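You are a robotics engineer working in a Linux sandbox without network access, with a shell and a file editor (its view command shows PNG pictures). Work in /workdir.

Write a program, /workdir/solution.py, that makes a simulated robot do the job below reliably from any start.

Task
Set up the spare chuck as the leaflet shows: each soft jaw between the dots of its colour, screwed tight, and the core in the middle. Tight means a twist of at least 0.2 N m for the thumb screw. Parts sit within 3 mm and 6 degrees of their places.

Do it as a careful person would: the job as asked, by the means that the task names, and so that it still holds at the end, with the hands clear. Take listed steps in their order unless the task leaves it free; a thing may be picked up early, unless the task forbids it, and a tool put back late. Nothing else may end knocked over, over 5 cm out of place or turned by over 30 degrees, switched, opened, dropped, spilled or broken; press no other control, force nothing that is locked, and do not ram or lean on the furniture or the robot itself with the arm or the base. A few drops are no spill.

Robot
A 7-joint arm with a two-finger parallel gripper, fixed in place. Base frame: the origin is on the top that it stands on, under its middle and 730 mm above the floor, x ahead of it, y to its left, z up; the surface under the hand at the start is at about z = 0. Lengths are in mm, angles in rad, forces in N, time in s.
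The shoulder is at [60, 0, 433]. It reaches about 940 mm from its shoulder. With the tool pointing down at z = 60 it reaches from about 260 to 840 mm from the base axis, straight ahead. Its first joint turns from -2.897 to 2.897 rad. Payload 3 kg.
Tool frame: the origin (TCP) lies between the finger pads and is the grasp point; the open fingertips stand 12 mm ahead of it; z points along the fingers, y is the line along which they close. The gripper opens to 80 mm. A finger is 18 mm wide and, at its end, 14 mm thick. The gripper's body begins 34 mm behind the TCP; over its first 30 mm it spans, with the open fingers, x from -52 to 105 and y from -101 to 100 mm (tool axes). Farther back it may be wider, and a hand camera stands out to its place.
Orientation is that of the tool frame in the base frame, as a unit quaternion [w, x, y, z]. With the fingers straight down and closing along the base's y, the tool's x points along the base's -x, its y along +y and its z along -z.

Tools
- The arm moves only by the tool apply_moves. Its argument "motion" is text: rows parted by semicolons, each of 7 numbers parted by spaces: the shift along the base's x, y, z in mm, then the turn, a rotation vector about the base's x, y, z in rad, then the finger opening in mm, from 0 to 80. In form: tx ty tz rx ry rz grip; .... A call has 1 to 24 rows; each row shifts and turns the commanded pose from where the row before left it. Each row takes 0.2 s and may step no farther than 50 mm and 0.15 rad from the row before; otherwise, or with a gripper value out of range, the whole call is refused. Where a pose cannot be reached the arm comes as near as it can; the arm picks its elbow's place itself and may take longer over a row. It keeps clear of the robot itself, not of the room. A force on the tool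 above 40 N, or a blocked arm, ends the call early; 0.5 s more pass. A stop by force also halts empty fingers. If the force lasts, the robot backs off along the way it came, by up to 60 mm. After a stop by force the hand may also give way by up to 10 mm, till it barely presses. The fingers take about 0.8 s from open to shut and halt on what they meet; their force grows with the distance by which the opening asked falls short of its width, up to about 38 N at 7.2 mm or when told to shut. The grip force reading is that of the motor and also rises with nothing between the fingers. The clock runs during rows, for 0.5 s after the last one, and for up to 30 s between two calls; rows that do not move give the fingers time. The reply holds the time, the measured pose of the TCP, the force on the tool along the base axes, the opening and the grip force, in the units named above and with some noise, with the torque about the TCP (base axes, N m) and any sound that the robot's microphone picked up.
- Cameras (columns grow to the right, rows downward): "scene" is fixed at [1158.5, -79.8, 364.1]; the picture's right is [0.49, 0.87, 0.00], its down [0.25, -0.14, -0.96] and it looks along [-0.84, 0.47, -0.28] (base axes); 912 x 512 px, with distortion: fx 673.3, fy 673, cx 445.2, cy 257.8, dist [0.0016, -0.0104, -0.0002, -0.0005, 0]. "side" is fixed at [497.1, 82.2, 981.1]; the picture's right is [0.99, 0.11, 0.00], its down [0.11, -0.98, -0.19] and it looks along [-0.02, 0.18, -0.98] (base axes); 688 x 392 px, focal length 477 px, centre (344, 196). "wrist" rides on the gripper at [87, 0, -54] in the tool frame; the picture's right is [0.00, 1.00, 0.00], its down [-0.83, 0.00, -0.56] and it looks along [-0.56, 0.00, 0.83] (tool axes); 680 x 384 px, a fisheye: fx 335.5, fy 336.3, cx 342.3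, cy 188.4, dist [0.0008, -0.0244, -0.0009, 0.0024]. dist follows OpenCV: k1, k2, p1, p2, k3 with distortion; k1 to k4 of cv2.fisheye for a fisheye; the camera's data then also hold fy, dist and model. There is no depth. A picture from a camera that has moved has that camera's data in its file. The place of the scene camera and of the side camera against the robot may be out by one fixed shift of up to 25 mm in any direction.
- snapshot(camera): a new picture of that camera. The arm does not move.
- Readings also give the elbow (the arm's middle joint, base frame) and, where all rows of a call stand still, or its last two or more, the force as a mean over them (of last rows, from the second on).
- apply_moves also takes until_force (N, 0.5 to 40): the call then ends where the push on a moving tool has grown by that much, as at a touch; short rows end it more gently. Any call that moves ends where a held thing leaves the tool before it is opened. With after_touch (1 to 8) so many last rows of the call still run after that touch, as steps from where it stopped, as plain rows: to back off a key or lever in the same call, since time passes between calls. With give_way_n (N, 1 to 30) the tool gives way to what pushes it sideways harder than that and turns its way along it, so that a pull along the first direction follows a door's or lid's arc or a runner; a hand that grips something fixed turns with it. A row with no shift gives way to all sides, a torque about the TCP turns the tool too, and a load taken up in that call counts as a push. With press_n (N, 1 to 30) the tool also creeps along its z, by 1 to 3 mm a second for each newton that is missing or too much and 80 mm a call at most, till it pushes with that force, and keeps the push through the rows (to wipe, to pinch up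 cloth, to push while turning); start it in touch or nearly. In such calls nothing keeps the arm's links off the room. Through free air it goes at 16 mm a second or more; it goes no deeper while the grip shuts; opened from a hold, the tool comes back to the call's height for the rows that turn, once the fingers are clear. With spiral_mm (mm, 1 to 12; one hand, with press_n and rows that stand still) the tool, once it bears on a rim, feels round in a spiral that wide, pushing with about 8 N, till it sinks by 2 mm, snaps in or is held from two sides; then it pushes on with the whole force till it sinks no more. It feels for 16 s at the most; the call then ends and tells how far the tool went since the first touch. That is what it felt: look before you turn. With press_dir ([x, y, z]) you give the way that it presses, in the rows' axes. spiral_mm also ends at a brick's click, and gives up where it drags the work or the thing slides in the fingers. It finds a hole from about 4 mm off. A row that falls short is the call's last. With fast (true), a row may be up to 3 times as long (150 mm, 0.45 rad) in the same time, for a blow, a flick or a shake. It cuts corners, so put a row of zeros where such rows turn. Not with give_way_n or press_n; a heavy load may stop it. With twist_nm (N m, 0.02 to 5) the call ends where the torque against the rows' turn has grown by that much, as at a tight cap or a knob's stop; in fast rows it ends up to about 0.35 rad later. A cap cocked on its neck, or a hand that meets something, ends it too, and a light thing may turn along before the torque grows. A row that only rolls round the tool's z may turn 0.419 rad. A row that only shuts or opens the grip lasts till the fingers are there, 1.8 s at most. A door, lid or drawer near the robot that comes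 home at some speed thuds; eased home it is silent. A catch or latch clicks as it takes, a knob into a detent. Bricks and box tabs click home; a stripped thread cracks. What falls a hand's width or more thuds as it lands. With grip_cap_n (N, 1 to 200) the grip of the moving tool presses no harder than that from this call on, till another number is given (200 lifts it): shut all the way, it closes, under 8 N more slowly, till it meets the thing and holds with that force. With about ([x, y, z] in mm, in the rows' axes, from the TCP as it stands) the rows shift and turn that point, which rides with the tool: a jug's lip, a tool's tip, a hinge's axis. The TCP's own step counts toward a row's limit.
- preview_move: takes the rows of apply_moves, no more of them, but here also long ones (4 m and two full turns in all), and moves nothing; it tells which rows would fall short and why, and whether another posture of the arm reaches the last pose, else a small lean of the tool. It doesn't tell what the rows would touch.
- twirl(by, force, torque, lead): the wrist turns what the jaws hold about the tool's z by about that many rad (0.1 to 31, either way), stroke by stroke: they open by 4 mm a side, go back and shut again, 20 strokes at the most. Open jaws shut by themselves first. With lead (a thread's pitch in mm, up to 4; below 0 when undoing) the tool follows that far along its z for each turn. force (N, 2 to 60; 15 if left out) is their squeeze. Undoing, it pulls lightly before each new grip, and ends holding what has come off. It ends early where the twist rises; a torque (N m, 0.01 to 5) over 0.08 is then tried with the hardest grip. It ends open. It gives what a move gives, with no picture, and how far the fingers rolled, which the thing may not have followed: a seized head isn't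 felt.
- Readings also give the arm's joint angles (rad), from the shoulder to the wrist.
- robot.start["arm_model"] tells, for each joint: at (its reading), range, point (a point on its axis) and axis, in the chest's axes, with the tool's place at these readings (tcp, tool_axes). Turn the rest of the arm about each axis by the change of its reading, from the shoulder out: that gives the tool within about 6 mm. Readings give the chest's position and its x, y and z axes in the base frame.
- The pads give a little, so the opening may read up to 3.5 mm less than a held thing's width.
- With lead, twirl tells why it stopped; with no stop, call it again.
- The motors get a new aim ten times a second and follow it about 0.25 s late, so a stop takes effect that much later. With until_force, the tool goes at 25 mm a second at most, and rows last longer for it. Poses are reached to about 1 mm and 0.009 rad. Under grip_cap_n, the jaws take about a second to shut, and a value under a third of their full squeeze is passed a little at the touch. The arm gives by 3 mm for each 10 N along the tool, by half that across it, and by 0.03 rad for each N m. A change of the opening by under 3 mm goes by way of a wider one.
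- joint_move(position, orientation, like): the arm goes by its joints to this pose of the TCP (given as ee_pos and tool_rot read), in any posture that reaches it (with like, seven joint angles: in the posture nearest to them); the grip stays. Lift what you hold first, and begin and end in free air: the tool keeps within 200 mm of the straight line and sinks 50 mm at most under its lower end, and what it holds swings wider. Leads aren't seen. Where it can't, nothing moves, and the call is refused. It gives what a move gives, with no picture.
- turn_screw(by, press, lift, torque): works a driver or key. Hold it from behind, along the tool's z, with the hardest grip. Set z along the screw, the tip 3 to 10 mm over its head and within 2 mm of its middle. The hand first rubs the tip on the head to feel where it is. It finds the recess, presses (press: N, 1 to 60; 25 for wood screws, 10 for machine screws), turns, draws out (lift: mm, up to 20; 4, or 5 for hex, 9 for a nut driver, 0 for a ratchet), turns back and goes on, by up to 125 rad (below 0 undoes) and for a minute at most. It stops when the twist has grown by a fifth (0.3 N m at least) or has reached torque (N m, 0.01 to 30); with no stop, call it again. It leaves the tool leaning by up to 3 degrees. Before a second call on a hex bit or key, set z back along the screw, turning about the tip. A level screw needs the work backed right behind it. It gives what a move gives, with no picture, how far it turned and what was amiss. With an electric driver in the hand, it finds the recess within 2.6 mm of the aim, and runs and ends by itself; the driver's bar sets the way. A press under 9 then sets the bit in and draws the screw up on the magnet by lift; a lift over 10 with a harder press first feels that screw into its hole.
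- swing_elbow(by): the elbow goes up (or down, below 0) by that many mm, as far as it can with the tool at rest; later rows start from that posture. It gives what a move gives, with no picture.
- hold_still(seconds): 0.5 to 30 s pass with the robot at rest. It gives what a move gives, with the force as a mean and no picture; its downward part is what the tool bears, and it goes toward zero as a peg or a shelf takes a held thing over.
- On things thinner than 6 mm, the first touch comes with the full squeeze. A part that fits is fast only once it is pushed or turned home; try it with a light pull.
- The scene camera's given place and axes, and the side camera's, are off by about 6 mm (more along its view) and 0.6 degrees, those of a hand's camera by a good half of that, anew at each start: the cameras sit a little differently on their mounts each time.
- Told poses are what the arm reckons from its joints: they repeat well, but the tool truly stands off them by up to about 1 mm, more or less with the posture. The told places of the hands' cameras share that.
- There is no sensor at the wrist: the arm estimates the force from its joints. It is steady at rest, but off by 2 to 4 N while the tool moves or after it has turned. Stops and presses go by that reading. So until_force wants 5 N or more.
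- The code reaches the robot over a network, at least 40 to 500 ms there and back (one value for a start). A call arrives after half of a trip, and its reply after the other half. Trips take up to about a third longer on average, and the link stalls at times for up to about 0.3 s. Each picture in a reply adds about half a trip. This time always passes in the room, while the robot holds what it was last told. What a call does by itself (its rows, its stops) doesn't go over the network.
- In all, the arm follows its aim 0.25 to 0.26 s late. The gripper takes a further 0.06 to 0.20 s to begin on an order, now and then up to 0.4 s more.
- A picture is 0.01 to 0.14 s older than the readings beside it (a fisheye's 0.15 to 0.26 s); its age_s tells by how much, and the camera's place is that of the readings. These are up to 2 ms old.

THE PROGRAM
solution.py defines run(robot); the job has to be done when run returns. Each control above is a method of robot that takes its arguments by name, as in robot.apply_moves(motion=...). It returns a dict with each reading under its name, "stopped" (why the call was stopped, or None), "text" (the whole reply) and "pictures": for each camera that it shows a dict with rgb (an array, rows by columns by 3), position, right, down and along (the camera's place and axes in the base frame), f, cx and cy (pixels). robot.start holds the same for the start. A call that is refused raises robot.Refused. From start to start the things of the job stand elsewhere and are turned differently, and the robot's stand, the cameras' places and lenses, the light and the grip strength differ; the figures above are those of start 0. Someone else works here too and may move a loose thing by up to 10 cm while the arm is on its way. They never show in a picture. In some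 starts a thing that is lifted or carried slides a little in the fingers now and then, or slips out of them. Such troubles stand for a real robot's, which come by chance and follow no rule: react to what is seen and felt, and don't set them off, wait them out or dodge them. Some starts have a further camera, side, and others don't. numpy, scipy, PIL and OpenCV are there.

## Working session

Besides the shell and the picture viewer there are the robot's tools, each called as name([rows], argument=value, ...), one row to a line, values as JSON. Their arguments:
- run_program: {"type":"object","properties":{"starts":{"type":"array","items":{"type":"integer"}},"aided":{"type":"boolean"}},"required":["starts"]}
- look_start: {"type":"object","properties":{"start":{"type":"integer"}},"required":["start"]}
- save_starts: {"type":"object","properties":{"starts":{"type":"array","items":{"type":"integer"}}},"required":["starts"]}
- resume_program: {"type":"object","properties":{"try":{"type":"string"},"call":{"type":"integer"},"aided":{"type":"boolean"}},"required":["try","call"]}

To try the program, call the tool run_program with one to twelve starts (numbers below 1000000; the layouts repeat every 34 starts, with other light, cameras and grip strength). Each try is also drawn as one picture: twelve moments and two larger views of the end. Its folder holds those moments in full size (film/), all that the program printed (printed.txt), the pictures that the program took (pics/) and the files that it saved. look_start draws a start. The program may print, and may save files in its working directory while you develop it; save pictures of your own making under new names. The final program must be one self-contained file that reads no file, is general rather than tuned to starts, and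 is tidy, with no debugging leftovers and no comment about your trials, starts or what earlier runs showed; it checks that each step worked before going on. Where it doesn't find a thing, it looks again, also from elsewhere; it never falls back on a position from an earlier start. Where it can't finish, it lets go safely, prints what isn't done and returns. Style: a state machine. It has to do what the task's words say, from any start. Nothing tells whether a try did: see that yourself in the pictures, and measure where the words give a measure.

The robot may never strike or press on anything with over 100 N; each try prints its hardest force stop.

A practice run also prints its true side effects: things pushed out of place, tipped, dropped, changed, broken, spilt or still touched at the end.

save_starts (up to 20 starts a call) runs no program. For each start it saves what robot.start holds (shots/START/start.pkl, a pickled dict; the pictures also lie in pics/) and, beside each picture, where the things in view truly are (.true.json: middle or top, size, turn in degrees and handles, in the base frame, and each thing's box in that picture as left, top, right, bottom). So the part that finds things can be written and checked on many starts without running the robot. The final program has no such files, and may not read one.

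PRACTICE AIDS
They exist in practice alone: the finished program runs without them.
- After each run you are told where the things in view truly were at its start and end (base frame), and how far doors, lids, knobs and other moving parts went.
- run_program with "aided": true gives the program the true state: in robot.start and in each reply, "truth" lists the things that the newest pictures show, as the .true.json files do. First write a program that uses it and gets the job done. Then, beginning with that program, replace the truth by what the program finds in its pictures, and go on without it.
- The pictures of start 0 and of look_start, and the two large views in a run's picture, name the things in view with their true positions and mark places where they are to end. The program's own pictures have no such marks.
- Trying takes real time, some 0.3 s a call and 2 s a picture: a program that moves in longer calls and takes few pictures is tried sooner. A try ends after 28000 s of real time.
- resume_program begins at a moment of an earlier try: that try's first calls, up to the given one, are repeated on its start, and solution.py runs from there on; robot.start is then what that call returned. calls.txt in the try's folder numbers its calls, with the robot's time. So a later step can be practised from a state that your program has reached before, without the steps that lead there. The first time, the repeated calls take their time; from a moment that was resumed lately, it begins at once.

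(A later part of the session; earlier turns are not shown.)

View /workdir/pics/m.png

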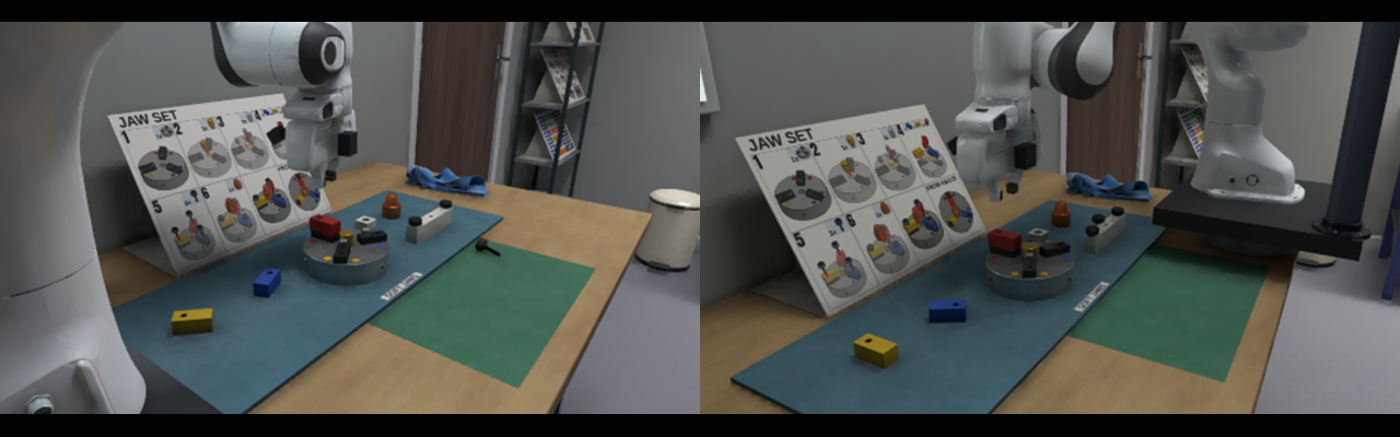

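```bash
cd /workdir; wc -l src/*.py; cat build.sh; cat src/a_geometry.py src/b_kit.py
```

```text
  217 src/a_geometry.py
  108 src/b_kit.py
  100 src/c_arm.py
   66 src/d_scene.py
  256 src/e_pictures.py
  154 src/f_parts.py
  135 src/g_motion.py
  227 src/h_transfers.py
  476 src/j_job.py
 1739 total
#!/bin/sh
# build.sh [extra files...] : concatenates the modules (and extras) into solution.py
cat src/[a-z]_*.py > lib.py && cat lib.py "$@" > solution.py
"""Set up the spare chuck as its leaflet shows.

The parts go in in the leaflet's order: depth stop, tenon blocks, soft jaws, thumb screws, core.
Everything is found with the wrist camera. Lengths are in mm, angles in rad, forces in N, and a
pose is a 4 x 4 matrix in the base frame unless its name says otherwise.
"""
from dataclasses import dataclass, field, replace
from enum import Enum, auto
from functools import cached_property, lru_cache
from itertools import islice, product

import cv2
import numpy as np
from scipy.spatial.transform import Rotation

X, Y, Z = np.eye(3)


# ---------------------------------------------------------------------------------------------
# Poses and shapes
# ---------------------------------------------------------------------------------------------

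def unit(vector):
    return vector / np.maximum(np.linalg.norm(vector, axis=-1, keepdims=True), 1e-9)


def turn(axis, angle):
    """Rotation matrices about unit axes; both arguments may be arrays."""
    axis, angle = np.asarray(axis, float), np.asarray(angle, float)[..., None, None]
    cross = np.cross(np.eye(3), axis[..., None, :])
    return np.eye(3) + np.sin(angle) * cross + (1 - np.cos(angle)) * (cross @ cross)


def pose(position=(0, 0, 0), rotation=np.eye(3)):
    position = np.asarray(position, float)
    result = np.zeros(np.broadcast_shapes(position.shape[:-1], rotation.shape[:-2]) + (4, 4))
    result[..., :3, :3], result[..., :3, 3], result[..., 3, 3] = rotation, position, 1
    return result


def shifted(frame, step):
    return pose(frame[..., :3, 3] + step, frame[..., :3, :3])


def nudged(frame, change):
    """The frame after a shift (change[:3]) and a turn about its own origin (change[3:])."""
    return pose(frame[:3, 3] + change[:3], Rotation.from_rotvec(change[3:]).as_matrix() @ frame[:3, :3])


def outward(frame, points):
    """Points given in a frame (or in many frames), expressed in its parent frame."""
    return points @ np.swapaxes(frame[..., :3, :3], -1, -2) + frame[..., None, :3, 3]


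def inward(frame, points):
    return (points - frame[:3, 3]) @ frame[:3, :3]


def turn_between(start, end):
    return Rotation.from_matrix(end[..., :3, :3] @ np.swapaxes(start[..., :3, :3], -1, -2)).as_rotvec()


def grid(*ranges):
    """All combinations of the given values, one to a row."""
    return np.stack(np.meshgrid(*ranges, indexing="ij"), -1).reshape(-1, len(ranges))


def circle(radius, centre, count):
    """Points and tangents of a level circle."""
    angle = (np.arange(count)[:, None] + 0.5) * 2 * np.pi / count
    cos, sin = np.cos(angle), np.sin(angle)
    return centre + radius * (cos * X + sin * Y), cos * Y - sin * X


def line(start, end, count):
    """Points and tangents of a straight edge, its corners left out."""
    start, end = np.asarray(start, float), np.asarray(end, float)
    share = np.arange(1, count + 1)[:, None] / (count + 1)
    return start + share * (end - start), np.ones_like(share) * unit(end - start)


def joined(edges):
    return tuple(np.concatenate(column) for column in zip(*edges))


def square(side, centre, count):
    corners = np.asarray(centre) + side / 2 * np.array([X + Y, Y - X, -X - Y, X - Y])
    return joined([line(corners[i - 1], corners[i], count) for i in range(4)])


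def overlap_of_slabs(start, step, half):
    """Where, as a share of its step, a ray enters and leaves the region |coordinate| < half."""
    step = np.where(np.abs(step) < 1e-9, 1e-9, step)
    near, far = (-half - start) / step, (half - start) / step
    return np.minimum(near, far), np.maximum(near, far)


class Box:
    def __init__(self, x, y, z, frame=pose()):
        low, high = np.sort([x, y, z]).T
        self.half = (high - low) / 2
        self.frame = frame @ pose((high + low) / 2)

    def distance(self, points):
        excess = np.abs(inward(self.frame, points)) - self.half
        return np.linalg.norm(np.maximum(excess, 0), axis=-1) + np.minimum(excess.max(-1), 0)

    def hides(self, eye, points):
        start = inward(self.frame, eye)
        enter, leave = overlap_of_slabs(start, inward(self.frame, points) - start, self.half - 0.2)
        return np.maximum(enter.max(-1), 0) < np.minimum(leave.min(-1), 1)

    def surface(self, spacing):
        points = grid(*[np.linspace(-1, 1, int(np.ceil(2 * h / spacing)) + 1) for h in self.half])
        return outward(self.frame, points[np.abs(points).max(1) == 1] * self.half)

    def edges(self, eye, spacing):
        return self.twelve_edges(*np.clip(2 * self.half / spacing, 3, 40).astype(int))

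    @lru_cache(maxsize=None)
    def twelve_edges(self, *counts):
        edges = []
        for axis, count in enumerate(counts):
            for corner in grid((-1, 1), (-1, 1)):
                ends = [np.insert(corner, axis, end) * self.half for end in (-1, 1)]
                edges.append(line(*outward(self.frame, np.array(ends)), count))
        return joined(edges)


class Barrel:
    """An upright cylinder, or a cone if the radius at its top differs."""

    def __init__(self, z, radius, top_radius=None, at=(0, 0)):
        self.centre, self.half = np.array([*at, np.mean(z)]), (z[1] - z[0]) / 2
        self.radii = np.array([radius, top_radius or radius])

    def radius_at(self, height):
        return np.interp(height, (-self.half, self.half), self.radii)

    def distance(self, points):
        local = points - self.centre
        radial = np.hypot(local[..., 0], local[..., 1]) - self.radius_at(local[..., 2])
        axial = np.abs(local[..., 2]) - self.half
        return np.hypot(np.maximum(radial, 0), np.maximum(axial, 0)) + np.minimum(np.maximum(radial, axial), 0)

    def hides(self, eye, points):
        start, step = eye - self.centre, points - eye
        enter, leave = overlap_of_slabs(start[2], step[..., 2], self.half - 0.2)
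        nearest = -(step[..., :2] @ start[:2]) / np.maximum((step[..., :2] ** 2).sum(-1), 1e-9)
        enter, leave = np.maximum(enter, 0), np.minimum(leave, 1)
        passing = start + np.clip(nearest, enter, leave)[..., None] * step
        inside = np.hypot(passing[..., 0], passing[..., 1]) < self.radius_at(passing[..., 2]) - 0.2
        return (enter < leave) & inside

    def surface(self, spacing):
        heights = np.linspace(-self.half, self.half, int(np.ceil(2 * self.half / spacing)) + 1)
        rings = [(self.radius_at(height), height) for height in heights]
        rings += [(radius, height) for rim, height in zip(self.radii, (-self.half, self.half))
                  for radius in np.arange(rim - spacing, 0, -spacing)]
        return np.concatenate([circle(radius, self.centre + height * Z, max(int(6.3 * radius / spacing), 4))[0]
                               for radius, height in rings])

    def edges(self, eye, spacing):
        ends = self.centre + np.outer((-self.half, self.half), Z)
        edges = [circle(radius, end, int(np.clip(6.3 * radius / spacing, 8, 90)))
                 for radius, end in zip(self.radii, ends)]
        away = (eye - self.centre)[:2]
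        lean = np.diff(self.radii)[0] / (2 * self.half) * (eye - self.centre)[2]
        spread = (self.radii.mean() + lean) / max(np.linalg.norm(away), 1e-6)
        if abs(spread) < 1:
            for angle in np.arctan2(away[1], away[0]) + np.arccos(spread) * np.array([-1, 1]):
                radial = np.cos(angle) * X + np.sin(angle) * Y
                edges.append(line(*(ends + np.outer(self.radii, radial)), max(int(2 * self.half / spacing), 2)))
        return joined(edges)


class Shape:
    """A union of solids, with the level outlines of its holes and dots as marks."""

    def __init__(self, *solids, marks=()):
        self.solids, self.marks = solids, list(marks)

    def distance(self, points):
        return np.min([solid.distance(points) for solid in self.solids], axis=0)

    def hides(self, eye, points):
        return np.any([solid.hides(eye, points) for solid in self.solids], axis=0)

    @lru_cache(maxsize=None)
    def surface(self, spacing):
        points = np.concatenate([solid.surface(spacing) for solid in self.solids])
        return points[self.distance(points) > -0.1]

    def edges(self, eye, spacing):
        """Points and tangents of the edges, outlines and marks that show from a place."""
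        marks = [mark for mark in self.marks if abs(unit(eye - mark[0][0])[2]) > 0.35]
        points, tangents = joined([solid.edges(eye, spacing) for solid in self.solids] + marks)
        shown = ~self.hides(eye, points)
        return points[shown], tangents[shown]


@dataclass(eq=False)
class Body:
    shape: Shape
    pose: np.ndarray

    @property
    def position(self):
        return self.pose[:3, 3]

    def distance(self, points):
        return self.shape.distance(inward(self.pose, points))

    def hides(self, eye, points):
        return self.shape.hides(inward(self.pose, eye), inward(self.pose, points))


# ---------------------------------------------------------------------------------------------
# The kit. The chuck's and the board's frames lie on the table under the chuck's axis, with y
# towards the leaflet; a part's frame lies in its middle, with z up as it is fitted.
# ---------------------------------------------------------------------------------------------

BOARD_TOP, RACK_TOP, CHUCK_FACE, MASTER_TOP, JAW_TOP = 8.0, 42.0, 48.0, 62.0, 86.0
STATIONS = {colour: pose(rotation=turn(Z, np.radians(angle)))
            for colour, angle in (("red", 90), ("yellow", 210), ("blue", 330))}
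DOT_RADIUS = 6.25
DOTS = {colour: outward(station, np.array([[57.4, -23.3, 48.2], [57.4, 23.3, 48.2]]))
        for colour, station in STATIONS.items()}


def station_marks(colour):
    points, tangents = joined([square(13, (37, 0, MASTER_TOP), 4), circle(4.2, (61, 0, MASTER_TOP), 8)])
    station = STATIONS[colour]
    return joined([(outward(station, points), tangents @ station[:3, :3].T)]
                  + [circle(DOT_RADIUS, dot, 20) for dot in DOTS[colour]])


CHUCK = Shape(Barrel((BOARD_TOP, CHUCK_FACE), 75),
              *[Box((24, 75), (-11, 11), (CHUCK_FACE, MASTER_TOP), station) for station in STATIONS.values()],
              marks=[circle(9, CHUCK_FACE * Z, 16)] + [station_marks(colour) for colour in STATIONS])
SHEET = Box((-420, 420), (-130, 190), (0, BOARD_TOP))
BOARD = Shape(SHEET, Box((156, 314), (-53, -27), (BOARD_TOP, RACK_TOP)), Box((153, 187), (63, 97), (BOARD_TOP, 23)))
LEAFLET_AND_WALL = Shape(Box((-235, 235), (0, 200), (-20, 305), pose((0, 203, 0), turn(X, np.radians(-28)))),
                         Box((-1500, 1500), (400, 600), (0, 1500)))
TABLE = Shape(Box((-2000, 2000), (-2000, 2000), (-200, 0)))
STAND = Shape(Box((-200, 147.5), (-130, 215), (70, 100)), Barrel((0, 70), 150, at=(-10, 30)),
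              Barrel((100, 300), 85, at=(60, 0)), Barrel((100, 1200), 30, at=(-160, 175)))

ROUND = [turn(Z, angle) for angle in np.arange(24) * np.pi / 12]
SQUARE = [turn(Z, angle) @ turn(X, flip) for angle in np.arange(4) * np.pi / 2 for flip in (0, np.pi)]
ON_SIDE, ON_END, INVERTED = turn(X, np.pi / 2), turn(Y, np.pi / 2), turn(X, np.pi)


@dataclass(eq=False)
class Kind:
    name: str
    colour: str
    shape: Shape
    symmetries: list        # turns that leave the part the same
    rests: list             # the ways it can stand or lie
    showy: tuple            # where its colour shows best
    holds: list             # where the pads may take it, the best place first
    tail: tuple             # where they take it when it stands on its head
    entry: float            # how far it sinks from the rim of its seat
    finger_floor: float     # the fingertips stay above this height on the part, so that it can go right in
    closings: tuple = (Y,)  # the lines along which the fingers may close, but for the symmetries
    thread: float = 0.0     # how far it is screwed down after it has been put in

    @property
    def is_round(self):
        return self.symmetries is ROUND


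STOP = Kind("depth stop", "yellow", Shape(Barrel((-20, -18), 6.3, 8), Barrel((-18, -4), 8), Barrel((-4, 20), 12.25)),
            ROUND, [np.eye(3), ON_SIDE, INVERTED],
            showy=(0, 0, 8), holds=[(0, 0, 10)], tail=(0, 0, -16), entry=16, finger_floor=12.5)
TENON = Kind("tenon block", "steel", Shape(Box((-5.75, 5.75), (-5.75, 5.75), (-10.7, 10.7))),
             SQUARE, [np.eye(3), ON_SIDE],
             showy=(0, 0, 8), holds=[(0, 0, 4)], tail=(0, 0, -4), entry=10, finger_floor=1.5)
JAW_HOLE = np.array([[12.0, 0, 12]])
JAW_SHAPE = Shape(Box((-26.7, 26.7), (-12.9, 12.9), (-11.75, 11.75)),
                  marks=[circle(4.5, (12, 0, 12), 16), circle(4.5, (12, 0, -12), 16), square(14, (-12, 0, -12), 5)])
JAWS = {colour: Kind(f"{colour} soft jaw", colour, JAW_SHAPE, [np.eye(3)], [np.eye(3), ON_SIDE, ON_END],
                     showy=(0, 0, 0), holds=[(-2, 0, 3), (-16, 0, 3), (14, 0, 3)], tail=(0, 0, -4), entry=12,
                     finger_floor=-9, closings=(Y, -Y, X, -X)) for colour in STATIONS}
SCREW = Kind("thumb screw", "black", Shape(Barrel((-24, -21.5), 2.4, 3.1), Barrel((-21.5, 9), 3.85),
                                           Barrel((9, 12), 7.5), Barrel((12, 24), 12.25)),
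             ROUND, [np.eye(3), turn(X, np.radians(76)), INVERTED],
             showy=(0, 0, 18), holds=[(0, 0, 18)], tail=(0, 0, -17), entry=26, finger_floor=13, thread=7)
CORE = Kind("core", "copper", Shape(Barrel((-26.5, -23.5), 18.5, 21.25), Barrel((-23.5, 3.3), 21.25),
                                    Barrel((3.3, 23), 14.3, 12.3), Barrel((23, 26.5), 12.3, 9.5)),
            ROUND, [np.eye(3), ON_SIDE, INVERTED],
            showy=(0, 0, 3), holds=[(0, 0, -2)], tail=(0, 0, -16), entry=14, finger_floor=-10)
KINDS = [STOP, TENON, *JAWS.values(), SCREW, CORE]


@dataclass(eq=False)
class Part(Body):
    kind: Kind

    def skin(self, spacing=5):
        return outward(self.pose, self.shape.surface(spacing))


@dataclass(eq=False)
class Seat:
    """One step of the leaflet: a kind of part and its place in the chuck's frame."""
    name: str
    kind: Kind
    place: np.ndarray
    filled: bool = False


def leaflet_steps():
    """The seats, step by step; within a step their order is free."""
    def at(colour, radius, height):
        return STATIONS[colour] @ pose((radius, 0, height))

    return [[Seat("depth stop", STOP, pose((0, 0, 52)))],
            [Seat(f"tenon block at {colour}", TENON, at(colour, 37, 63)) for colour in STATIONS],
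            [Seat(f"{colour} soft jaw", JAWS[colour], at(colour, 49, 74)) for colour in STATIONS],
            [Seat(f"thumb screw at {colour}", SCREW, at(colour, 61, 77)) for colour in STATIONS],
            [Seat("core", CORE, pose((0, 0, 98.5)))]]
```

```bash
cd /workdir; cat src/c_arm.py src/d_scene.py src/g_motion.py
```

```text
# ---------------------------------------------------------------------------------------------
# The arm and its hand
# ---------------------------------------------------------------------------------------------

CAMERA_PLACE = np.array([86.6, 0.0, -53.2])
CAMERA_SLANT = np.radians(34.2)
PAD_CORNERS = np.array([[-9, 0, 12], [9, 0, 12], [9, 0, -8], [-9, 0, -8]], float)
LINK_RADIUS = 62
PALM = Box((-32, 32), (-102, 102), (-105, -34))
HAND_BODY = Shape(PALM, Box((-52, -32), (-17, 17), (-80, -37)), Box((32, 108), (-22, 22), (-82, -39)),
                  Barrel((-250, -105), 48))


@lru_cache(maxsize=None)
def fingers(opening):
    """The fingers in the tool frame, for an opening in whole mm."""
    sections = ((9, (0, 14.5), (-8, 12)), (10, (5, 23), (-18, -6)), (11, (10, 32), (-34, -16)))
    return Shape(*[Box((-x, x), side * (opening / 2 + np.array(y)), z) for side in (-1, 1) for x, y, z in sections])


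def hand_points(opening, fine=False):
    front = HAND_BODY.surface(7)[HAND_BODY.surface(7)[:, 2] > -50] if fine else np.zeros((0, 3))
    return np.concatenate([fingers(round(opening)).surface(4 if fine else 9), HAND_BODY.surface(24), front])


def hand_in_view(tool, opening):
    return [Body(fingers(round(opening)), tool), Body(Shape(PALM), tool)]


def tool_rotation(heading, pitch):
    """Fingers down and the camera facing along the heading; a pitch above 0 raises the camera."""
    return turn(Z, heading) @ np.diag([-1.0, 1.0, -1.0]) @ turn(Y, pitch)


def tilt_of(tool):
    return np.arccos(np.clip(-tool[..., 2, 2], -1, 1))


class Kinematics:
    """Forward and inverse kinematics for many postures at a time."""

    def __init__(self, start):
        model, chest = start["arm_model"], np.array(start["chest position"])
        self.zero = np.array(model["at"])
        self.low, self.high = np.array(model["range"]).T
        self.points, self.axes = chest + model["point"], unit(np.array(model["axis"]))
        self.tool = pose(chest + model["tcp"], Rotation.from_matrix(np.transpose(model["tool_axes"])).as_matrix())
        self.shoulder = self.points[0]

    def forward(self, angles):
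        """The tool's poses, and a point and the direction of each joint's axis."""
        turns = turn(self.axes, angles - self.zero)
        steps = pose(self.points - (turns @ self.points[:, :, None])[..., 0], turns)
        chain = [steps[:, 0]]
        for joint in range(1, 7):
            chain.append(chain[-1] @ steps[:, joint])
        chain = np.stack(chain, 1)
        points = (chain[..., :3, :3] @ self.points[:, :, None])[..., 0] + chain[..., :3, 3]
        return chain[:, -1] @ self.tool, points, (chain[..., :3, :3] @ self.axes[:, :, None])[..., 0]

    def seed(self, tools):
        wrist = tools[:, :3, 3] - 200 * tools[:, :3, 2] - self.shoulder
        azimuth, reach = np.arctan2(wrist[:, 1], wrist[:, 0]), np.hypot(wrist[:, 0], wrist[:, 1])
        roll = azimuth - np.arctan2(-tools[:, 0, 1], tools[:, 1, 1])
        middle = (self.low[6] + self.high[6]) / 2
        zero = np.zeros(len(tools))
        return np.c_[azimuth, np.interp(reach, (250, 750), (-0.1, 1.0)), zero,
                     np.interp(reach, (250, 750), (2.8, 1.2)), zero, zero + 0.8,
                     (roll - middle + np.pi) % (2 * np.pi) - np.pi + middle]

    def solve(self, tools, seeds=None):
        """Postures with the elbow up and the joints off their stops, and whether each reaches its pose."""
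        angles = np.clip(self.seed(tools) if seeds is None else seeds, self.low, self.high)
        for remaining in range(30, -1, -1):
            reached, points, axes = self.forward(angles)
            error = np.c_[(tools[:, :3, 3] - reached[:, :3, 3]) / 300, turn_between(reached, tools)]
            if not remaining:
                return angles, np.linalg.norm(error, axis=1) < 0.004
            columns = np.concatenate([np.cross(axes, reached[:, None, :3, 3] - points) / 300, axes], 2)
            jacobian = np.swapaxes(columns, 1, 2)
            wish = np.maximum(self.low + 0.3 - angles, 0) - np.maximum(angles - self.high + 0.3, 0)
            wish -= angles * (0, 0, 0.4, 0, 0.03, 0, 0)
            wish *= remaining > 4
            rest = error[..., None] - jacobian @ wish[..., None]
            step = wish + (columns @ np.linalg.solve(jacobian @ columns + 0.002 * np.eye(6), rest))[..., 0]
            step /= np.maximum(np.abs(step).max(1, keepdims=True) / 0.4, 1)
            angles = np.clip(angles + step, self.low, self.high)

    def slack(self, angles):
        """How far postures are from a joint's stop and from the fully stretched arm."""
        stops = np.minimum(angles - self.low, self.high - angles).min(-1)
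        return np.minimum(stops, angles[..., 3] - 0.55)

    def links(self, angles):
        """Centres of balls of LINK_RADIUS that cover the forearm and the wrist."""
        points = self.forward(angles)[1]
        share = np.linspace(0, 1, 5)[:, None]
        return points[:, None, 3] * (1 - share) + points[:, None, 5] * share


# ---------------------------------------------------------------------------------------------
# What is known of the bench
# ---------------------------------------------------------------------------------------------

FAR = 45.0              # clearances are not worked out beyond this
TALLEST_LOOSE = 62.0    # no loose part stands higher above the table


class Scene:
    def __init__(self):
        self.table, self.stand = Body(TABLE, pose()), Body(STAND, pose())
        self.board = self.chuck = None
        self.loose = []
        self.steps = leaflet_steps()

    @property
    def seats(self):
        return [seat for step in self.steps for seat in step]

    @property
    def leaflet(self):
        return Body(LEAFLET_AND_WALL, self.board.pose)

    def fitted(self, seat):
        return Part(seat.kind.shape, self.chuck.pose @ seat.place, seat.kind)

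    def obstacles(self, without=None):
        """Everything that stands above the table."""
        bodies = [self.stand] + self.loose
        if self.chuck:
            bodies += [self.board, self.chuck, self.leaflet]
            bodies += [self.fitted(seat) for seat in self.seats if seat.filled]
        return [body for body in bodies if body is not without]

    def ground_under(self, points):
        """Height of the table or of the board's sheet."""
        local = inward(self.board.pose, points) * (1, 1, 0) + Z
        return np.where(SHEET.distance(local) < 0, BOARD_TOP, 0.0)

    def bears(self, point, height, within):
        """Whether the table, the board or the chuck has an upper face at this height under or near a point."""
        points = np.r_[circle(within, point, 8)[0], [point]] * (1, 1, 0) + height * Z
        if height <= BOARD_TOP:
            return np.any((self.ground_under(points) == height) & (self.chuck.distance(points + 20 * Z) > 0))
        bodies = [self.chuck] + [self.fitted(seat) for seat in self.seats if seat.filled]
        under, over = (np.min([body.distance(points + rise * Z) for body in bodies], 0) for rise in (-1, 1))
        return np.any((under < 0) & (over > 0))

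    def clearance(self, points, without=None, padding=0.0):
        """For each set of points (the last axis but one), how near it comes to anything."""
        nearest = points[..., 2] - padding
        for body in self.obstacles(without):
            if isinstance(body, Part) or body is self.chuck:
                size = 100 if body is self.chuck else 35
                near = np.abs(points - body.position).max(-1) < size + FAR + np.max(padding)
                gap = np.full(near.shape, np.inf)
                gap[near] = body.distance(points[near])
            else:
                gap = body.distance(points)
            nearest = np.minimum(nearest, gap - padding)
        return np.minimum(nearest.min(-1), FAR)

    def in_sight(self, eye, points, without=None):
        return ~np.any([body.hides(eye, points) for body in self.obstacles(without)], axis=0)


# ---------------------------------------------------------------------------------------------
# Moving
# ---------------------------------------------------------------------------------------------

class Setback(Exception):
    """A step did not go as planned; the job takes stock and tries again."""


class Arm:
    """The robot's controls and its last readings."""

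    def __init__(self, robot):
        self.robot, self.kinematics = robot, Kinematics(robot.start)
        self.opening = 80.0     # the opening asked for; 0 while gripping
        self.note(robot.start)

    def note(self, reply):
        self.tool = pose(reply["ee_pos"], Rotation.from_quat(np.roll(reply["tool_rot"], -1)).as_matrix())
        self.angles, self.width = np.array(reply["joint angles"]), reply["width"]
        self.force, self.torque = np.array(reply["force"]), np.array(reply["torque"])
        self.stopped = reply["stopped"]
        return reply

    def call(self, control, **arguments):
        try:
            return self.note(getattr(self.robot, control)(**arguments))
        except self.robot.Refused as refusal:
            raise Setback(f"{control} was refused: {refusal}") from refusal

    @property
    def position(self):
        return self.tool[:3, 3]

    def rows(self, step, count, **options):
        row = " ".join(f"{value:.5f}" for value in (*step, self.opening))
        return self.call("apply_moves", motion=";".join([row] * count), **options)

    def slide(self, goal, pace=40.0, **options):
        """Go straight to a pose near by, pace mm to a row."""
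        step = np.r_[goal[:3, 3] - self.position, turn_between(self.tool, goal)]
        count = int(max(np.linalg.norm(step[:3]) / pace, np.linalg.norm(step[3:]) / 0.12)) + 1
        return self.rows(step / min(count, 24), min(count, 24), **options)

    def settle(self, goal):
        """Go to a pose near by and take out what the arm falls short by."""
        for _ in range(3):
            self.slide(goal, pace=20)
            if self.stopped or np.linalg.norm(goal[:3, 3] - self.position) < 0.6:
                return

    def set_opening(self, opening, **options):
        self.opening = float(np.clip(opening, 0, 80))
        return self.rows(np.zeros(6), 1, **options)

    def swing(self, angles):
        """Go to a posture by the joints, in legs that keep near the straight line."""
        tools = self.kinematics.forward(np.linspace(self.angles, angles, 5))[0]
        places = tools[:, :3, 3]
        bulge = np.linalg.norm(places - np.linspace(places[0], places[-1], 5), axis=1).max()
        if bulge > 150 or min(places[0, 2], places[-1, 2]) - places[:, 2].min() > 35:
            self.swing((self.angles + angles) / 2)
        orientation = np.roll(Rotation.from_matrix(tools[-1, :3, :3]).as_quat(), 1)
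        self.call("joint_move", position=places[-1].tolist(), orientation=orientation.tolist(), like=angles.tolist())
        if self.stopped:
            raise Setback(f"a move was stopped: {self.stopped}")


class Planner:
    """Chooses postures and routes that keep clear of the scene."""

    def __init__(self, arm, scene):
        self.arm, self.scene, self.kinematics = arm, scene, arm.kinematics

    def clearance(self, tools, angles, points, without=None):
        """Room around the arm's links and around points that ride with the tool."""
        return np.minimum(self.scene.clearance(outward(tools, points), without),
                          self.scene.clearance(self.kinematics.links(angles), without, LINK_RADIUS))

    def effort(self, start, goal):
        return np.abs(goal - start).max(-1)

    def route(self, goal, points):
        """Postures that lead to a goal, as low as the things on the bench allow."""
        ends = np.array([self.arm.angles, goal])
        tools = self.kinematics.forward(ends)[0]
        routes = [[]]
        for height in (125, 160, 210, 280, 380):
            rise = np.maximum(height - tools[:, 2, 3], 0)
            raised, reached = self.kinematics.solve(shifted(tools, np.outer(rise, Z)), ends)
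            if reached.all():
                routes += [list(raised[rise > 0])]
        upright = np.array([[azimuth, -0.1, 0, 2.2, 0, 0.9, roll] for azimuth, roll in ends[:, [0, 6]]])
        routes += [route[:1] + list(upright) + route[1:] for route in routes if len(route) != 1]
        for route in routes:
            if self.is_clear([ends[0]] + route + [goal], points):
                return route + [goal]
        raise Setback("no clear route")

    def has_route(self, goal, points):
        try:
            return bool(self.route(goal, points))
        except Setback:
            return False

    def is_clear(self, postures, points):
        """Whether a route has room; next to its ends it may have as little as they have."""
        angles = np.concatenate([np.linspace(start, end, int(self.effort(start, end) / 0.05) + 2)
                                 for start, end in zip(postures, postures[1:])])
        tools = self.kinematics.forward(angles)[0]
        rooms = self.clearance(tools, angles, points), outward(tools, points)[..., 2].min(1) - TALLEST_LOOSE
        way = np.r_[0, np.cumsum(np.linalg.norm(np.diff(tools[:, :3, 3], axis=0), axis=1))]
        return all(np.all(room >= np.minimum(np.minimum(room[0] + 0.15 * way, room[-1] + 0.15 * (way[-1] - way)), 22) - 2)
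                   for room in rooms)

    def viewpoints(self, target, distance, points, slant=0.0, heading=None, avoid=(), without=None):
        """Postures from which the camera faces a target, the best first.

        Slant is the view's angle from straight down. Places near the eyes to avoid come last.
        """
        headings, slants = grid(np.arange(24) * np.pi / 12, np.radians([0, 12, 23, 34, 45, 56])).T
        rotations = tool_rotation(headings, CAMERA_SLANT - slants)
        eyes = target - distance * rotations @ (-np.sin(CAMERA_SLANT), 0, np.cos(CAMERA_SLANT))
        tools = pose(eyes - rotations @ CAMERA_PLACE, rotations)
        angles, usable = self.kinematics.solve(tools)
        usable &= (self.kinematics.slack(angles) > 0.15) & self.scene.in_sight(target, eyes, without)
        cost = 0.3 * self.effort(self.arm.angles, angles) + 2 * np.abs(slants - slant)
        if heading is not None:
            cost += 1 - np.cos(headings - heading)
        for eye in avoid:
            cost += 4 * np.exp(-(np.linalg.norm(eyes - eye, axis=1) / (0.5 * distance)) ** 2)
        for index in np.flatnonzero(usable)[np.argsort(cost[usable])]:
            if self.clearance(tools[[index]], angles[[index]], points)[0] > 20:
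                yield angles[index]
```

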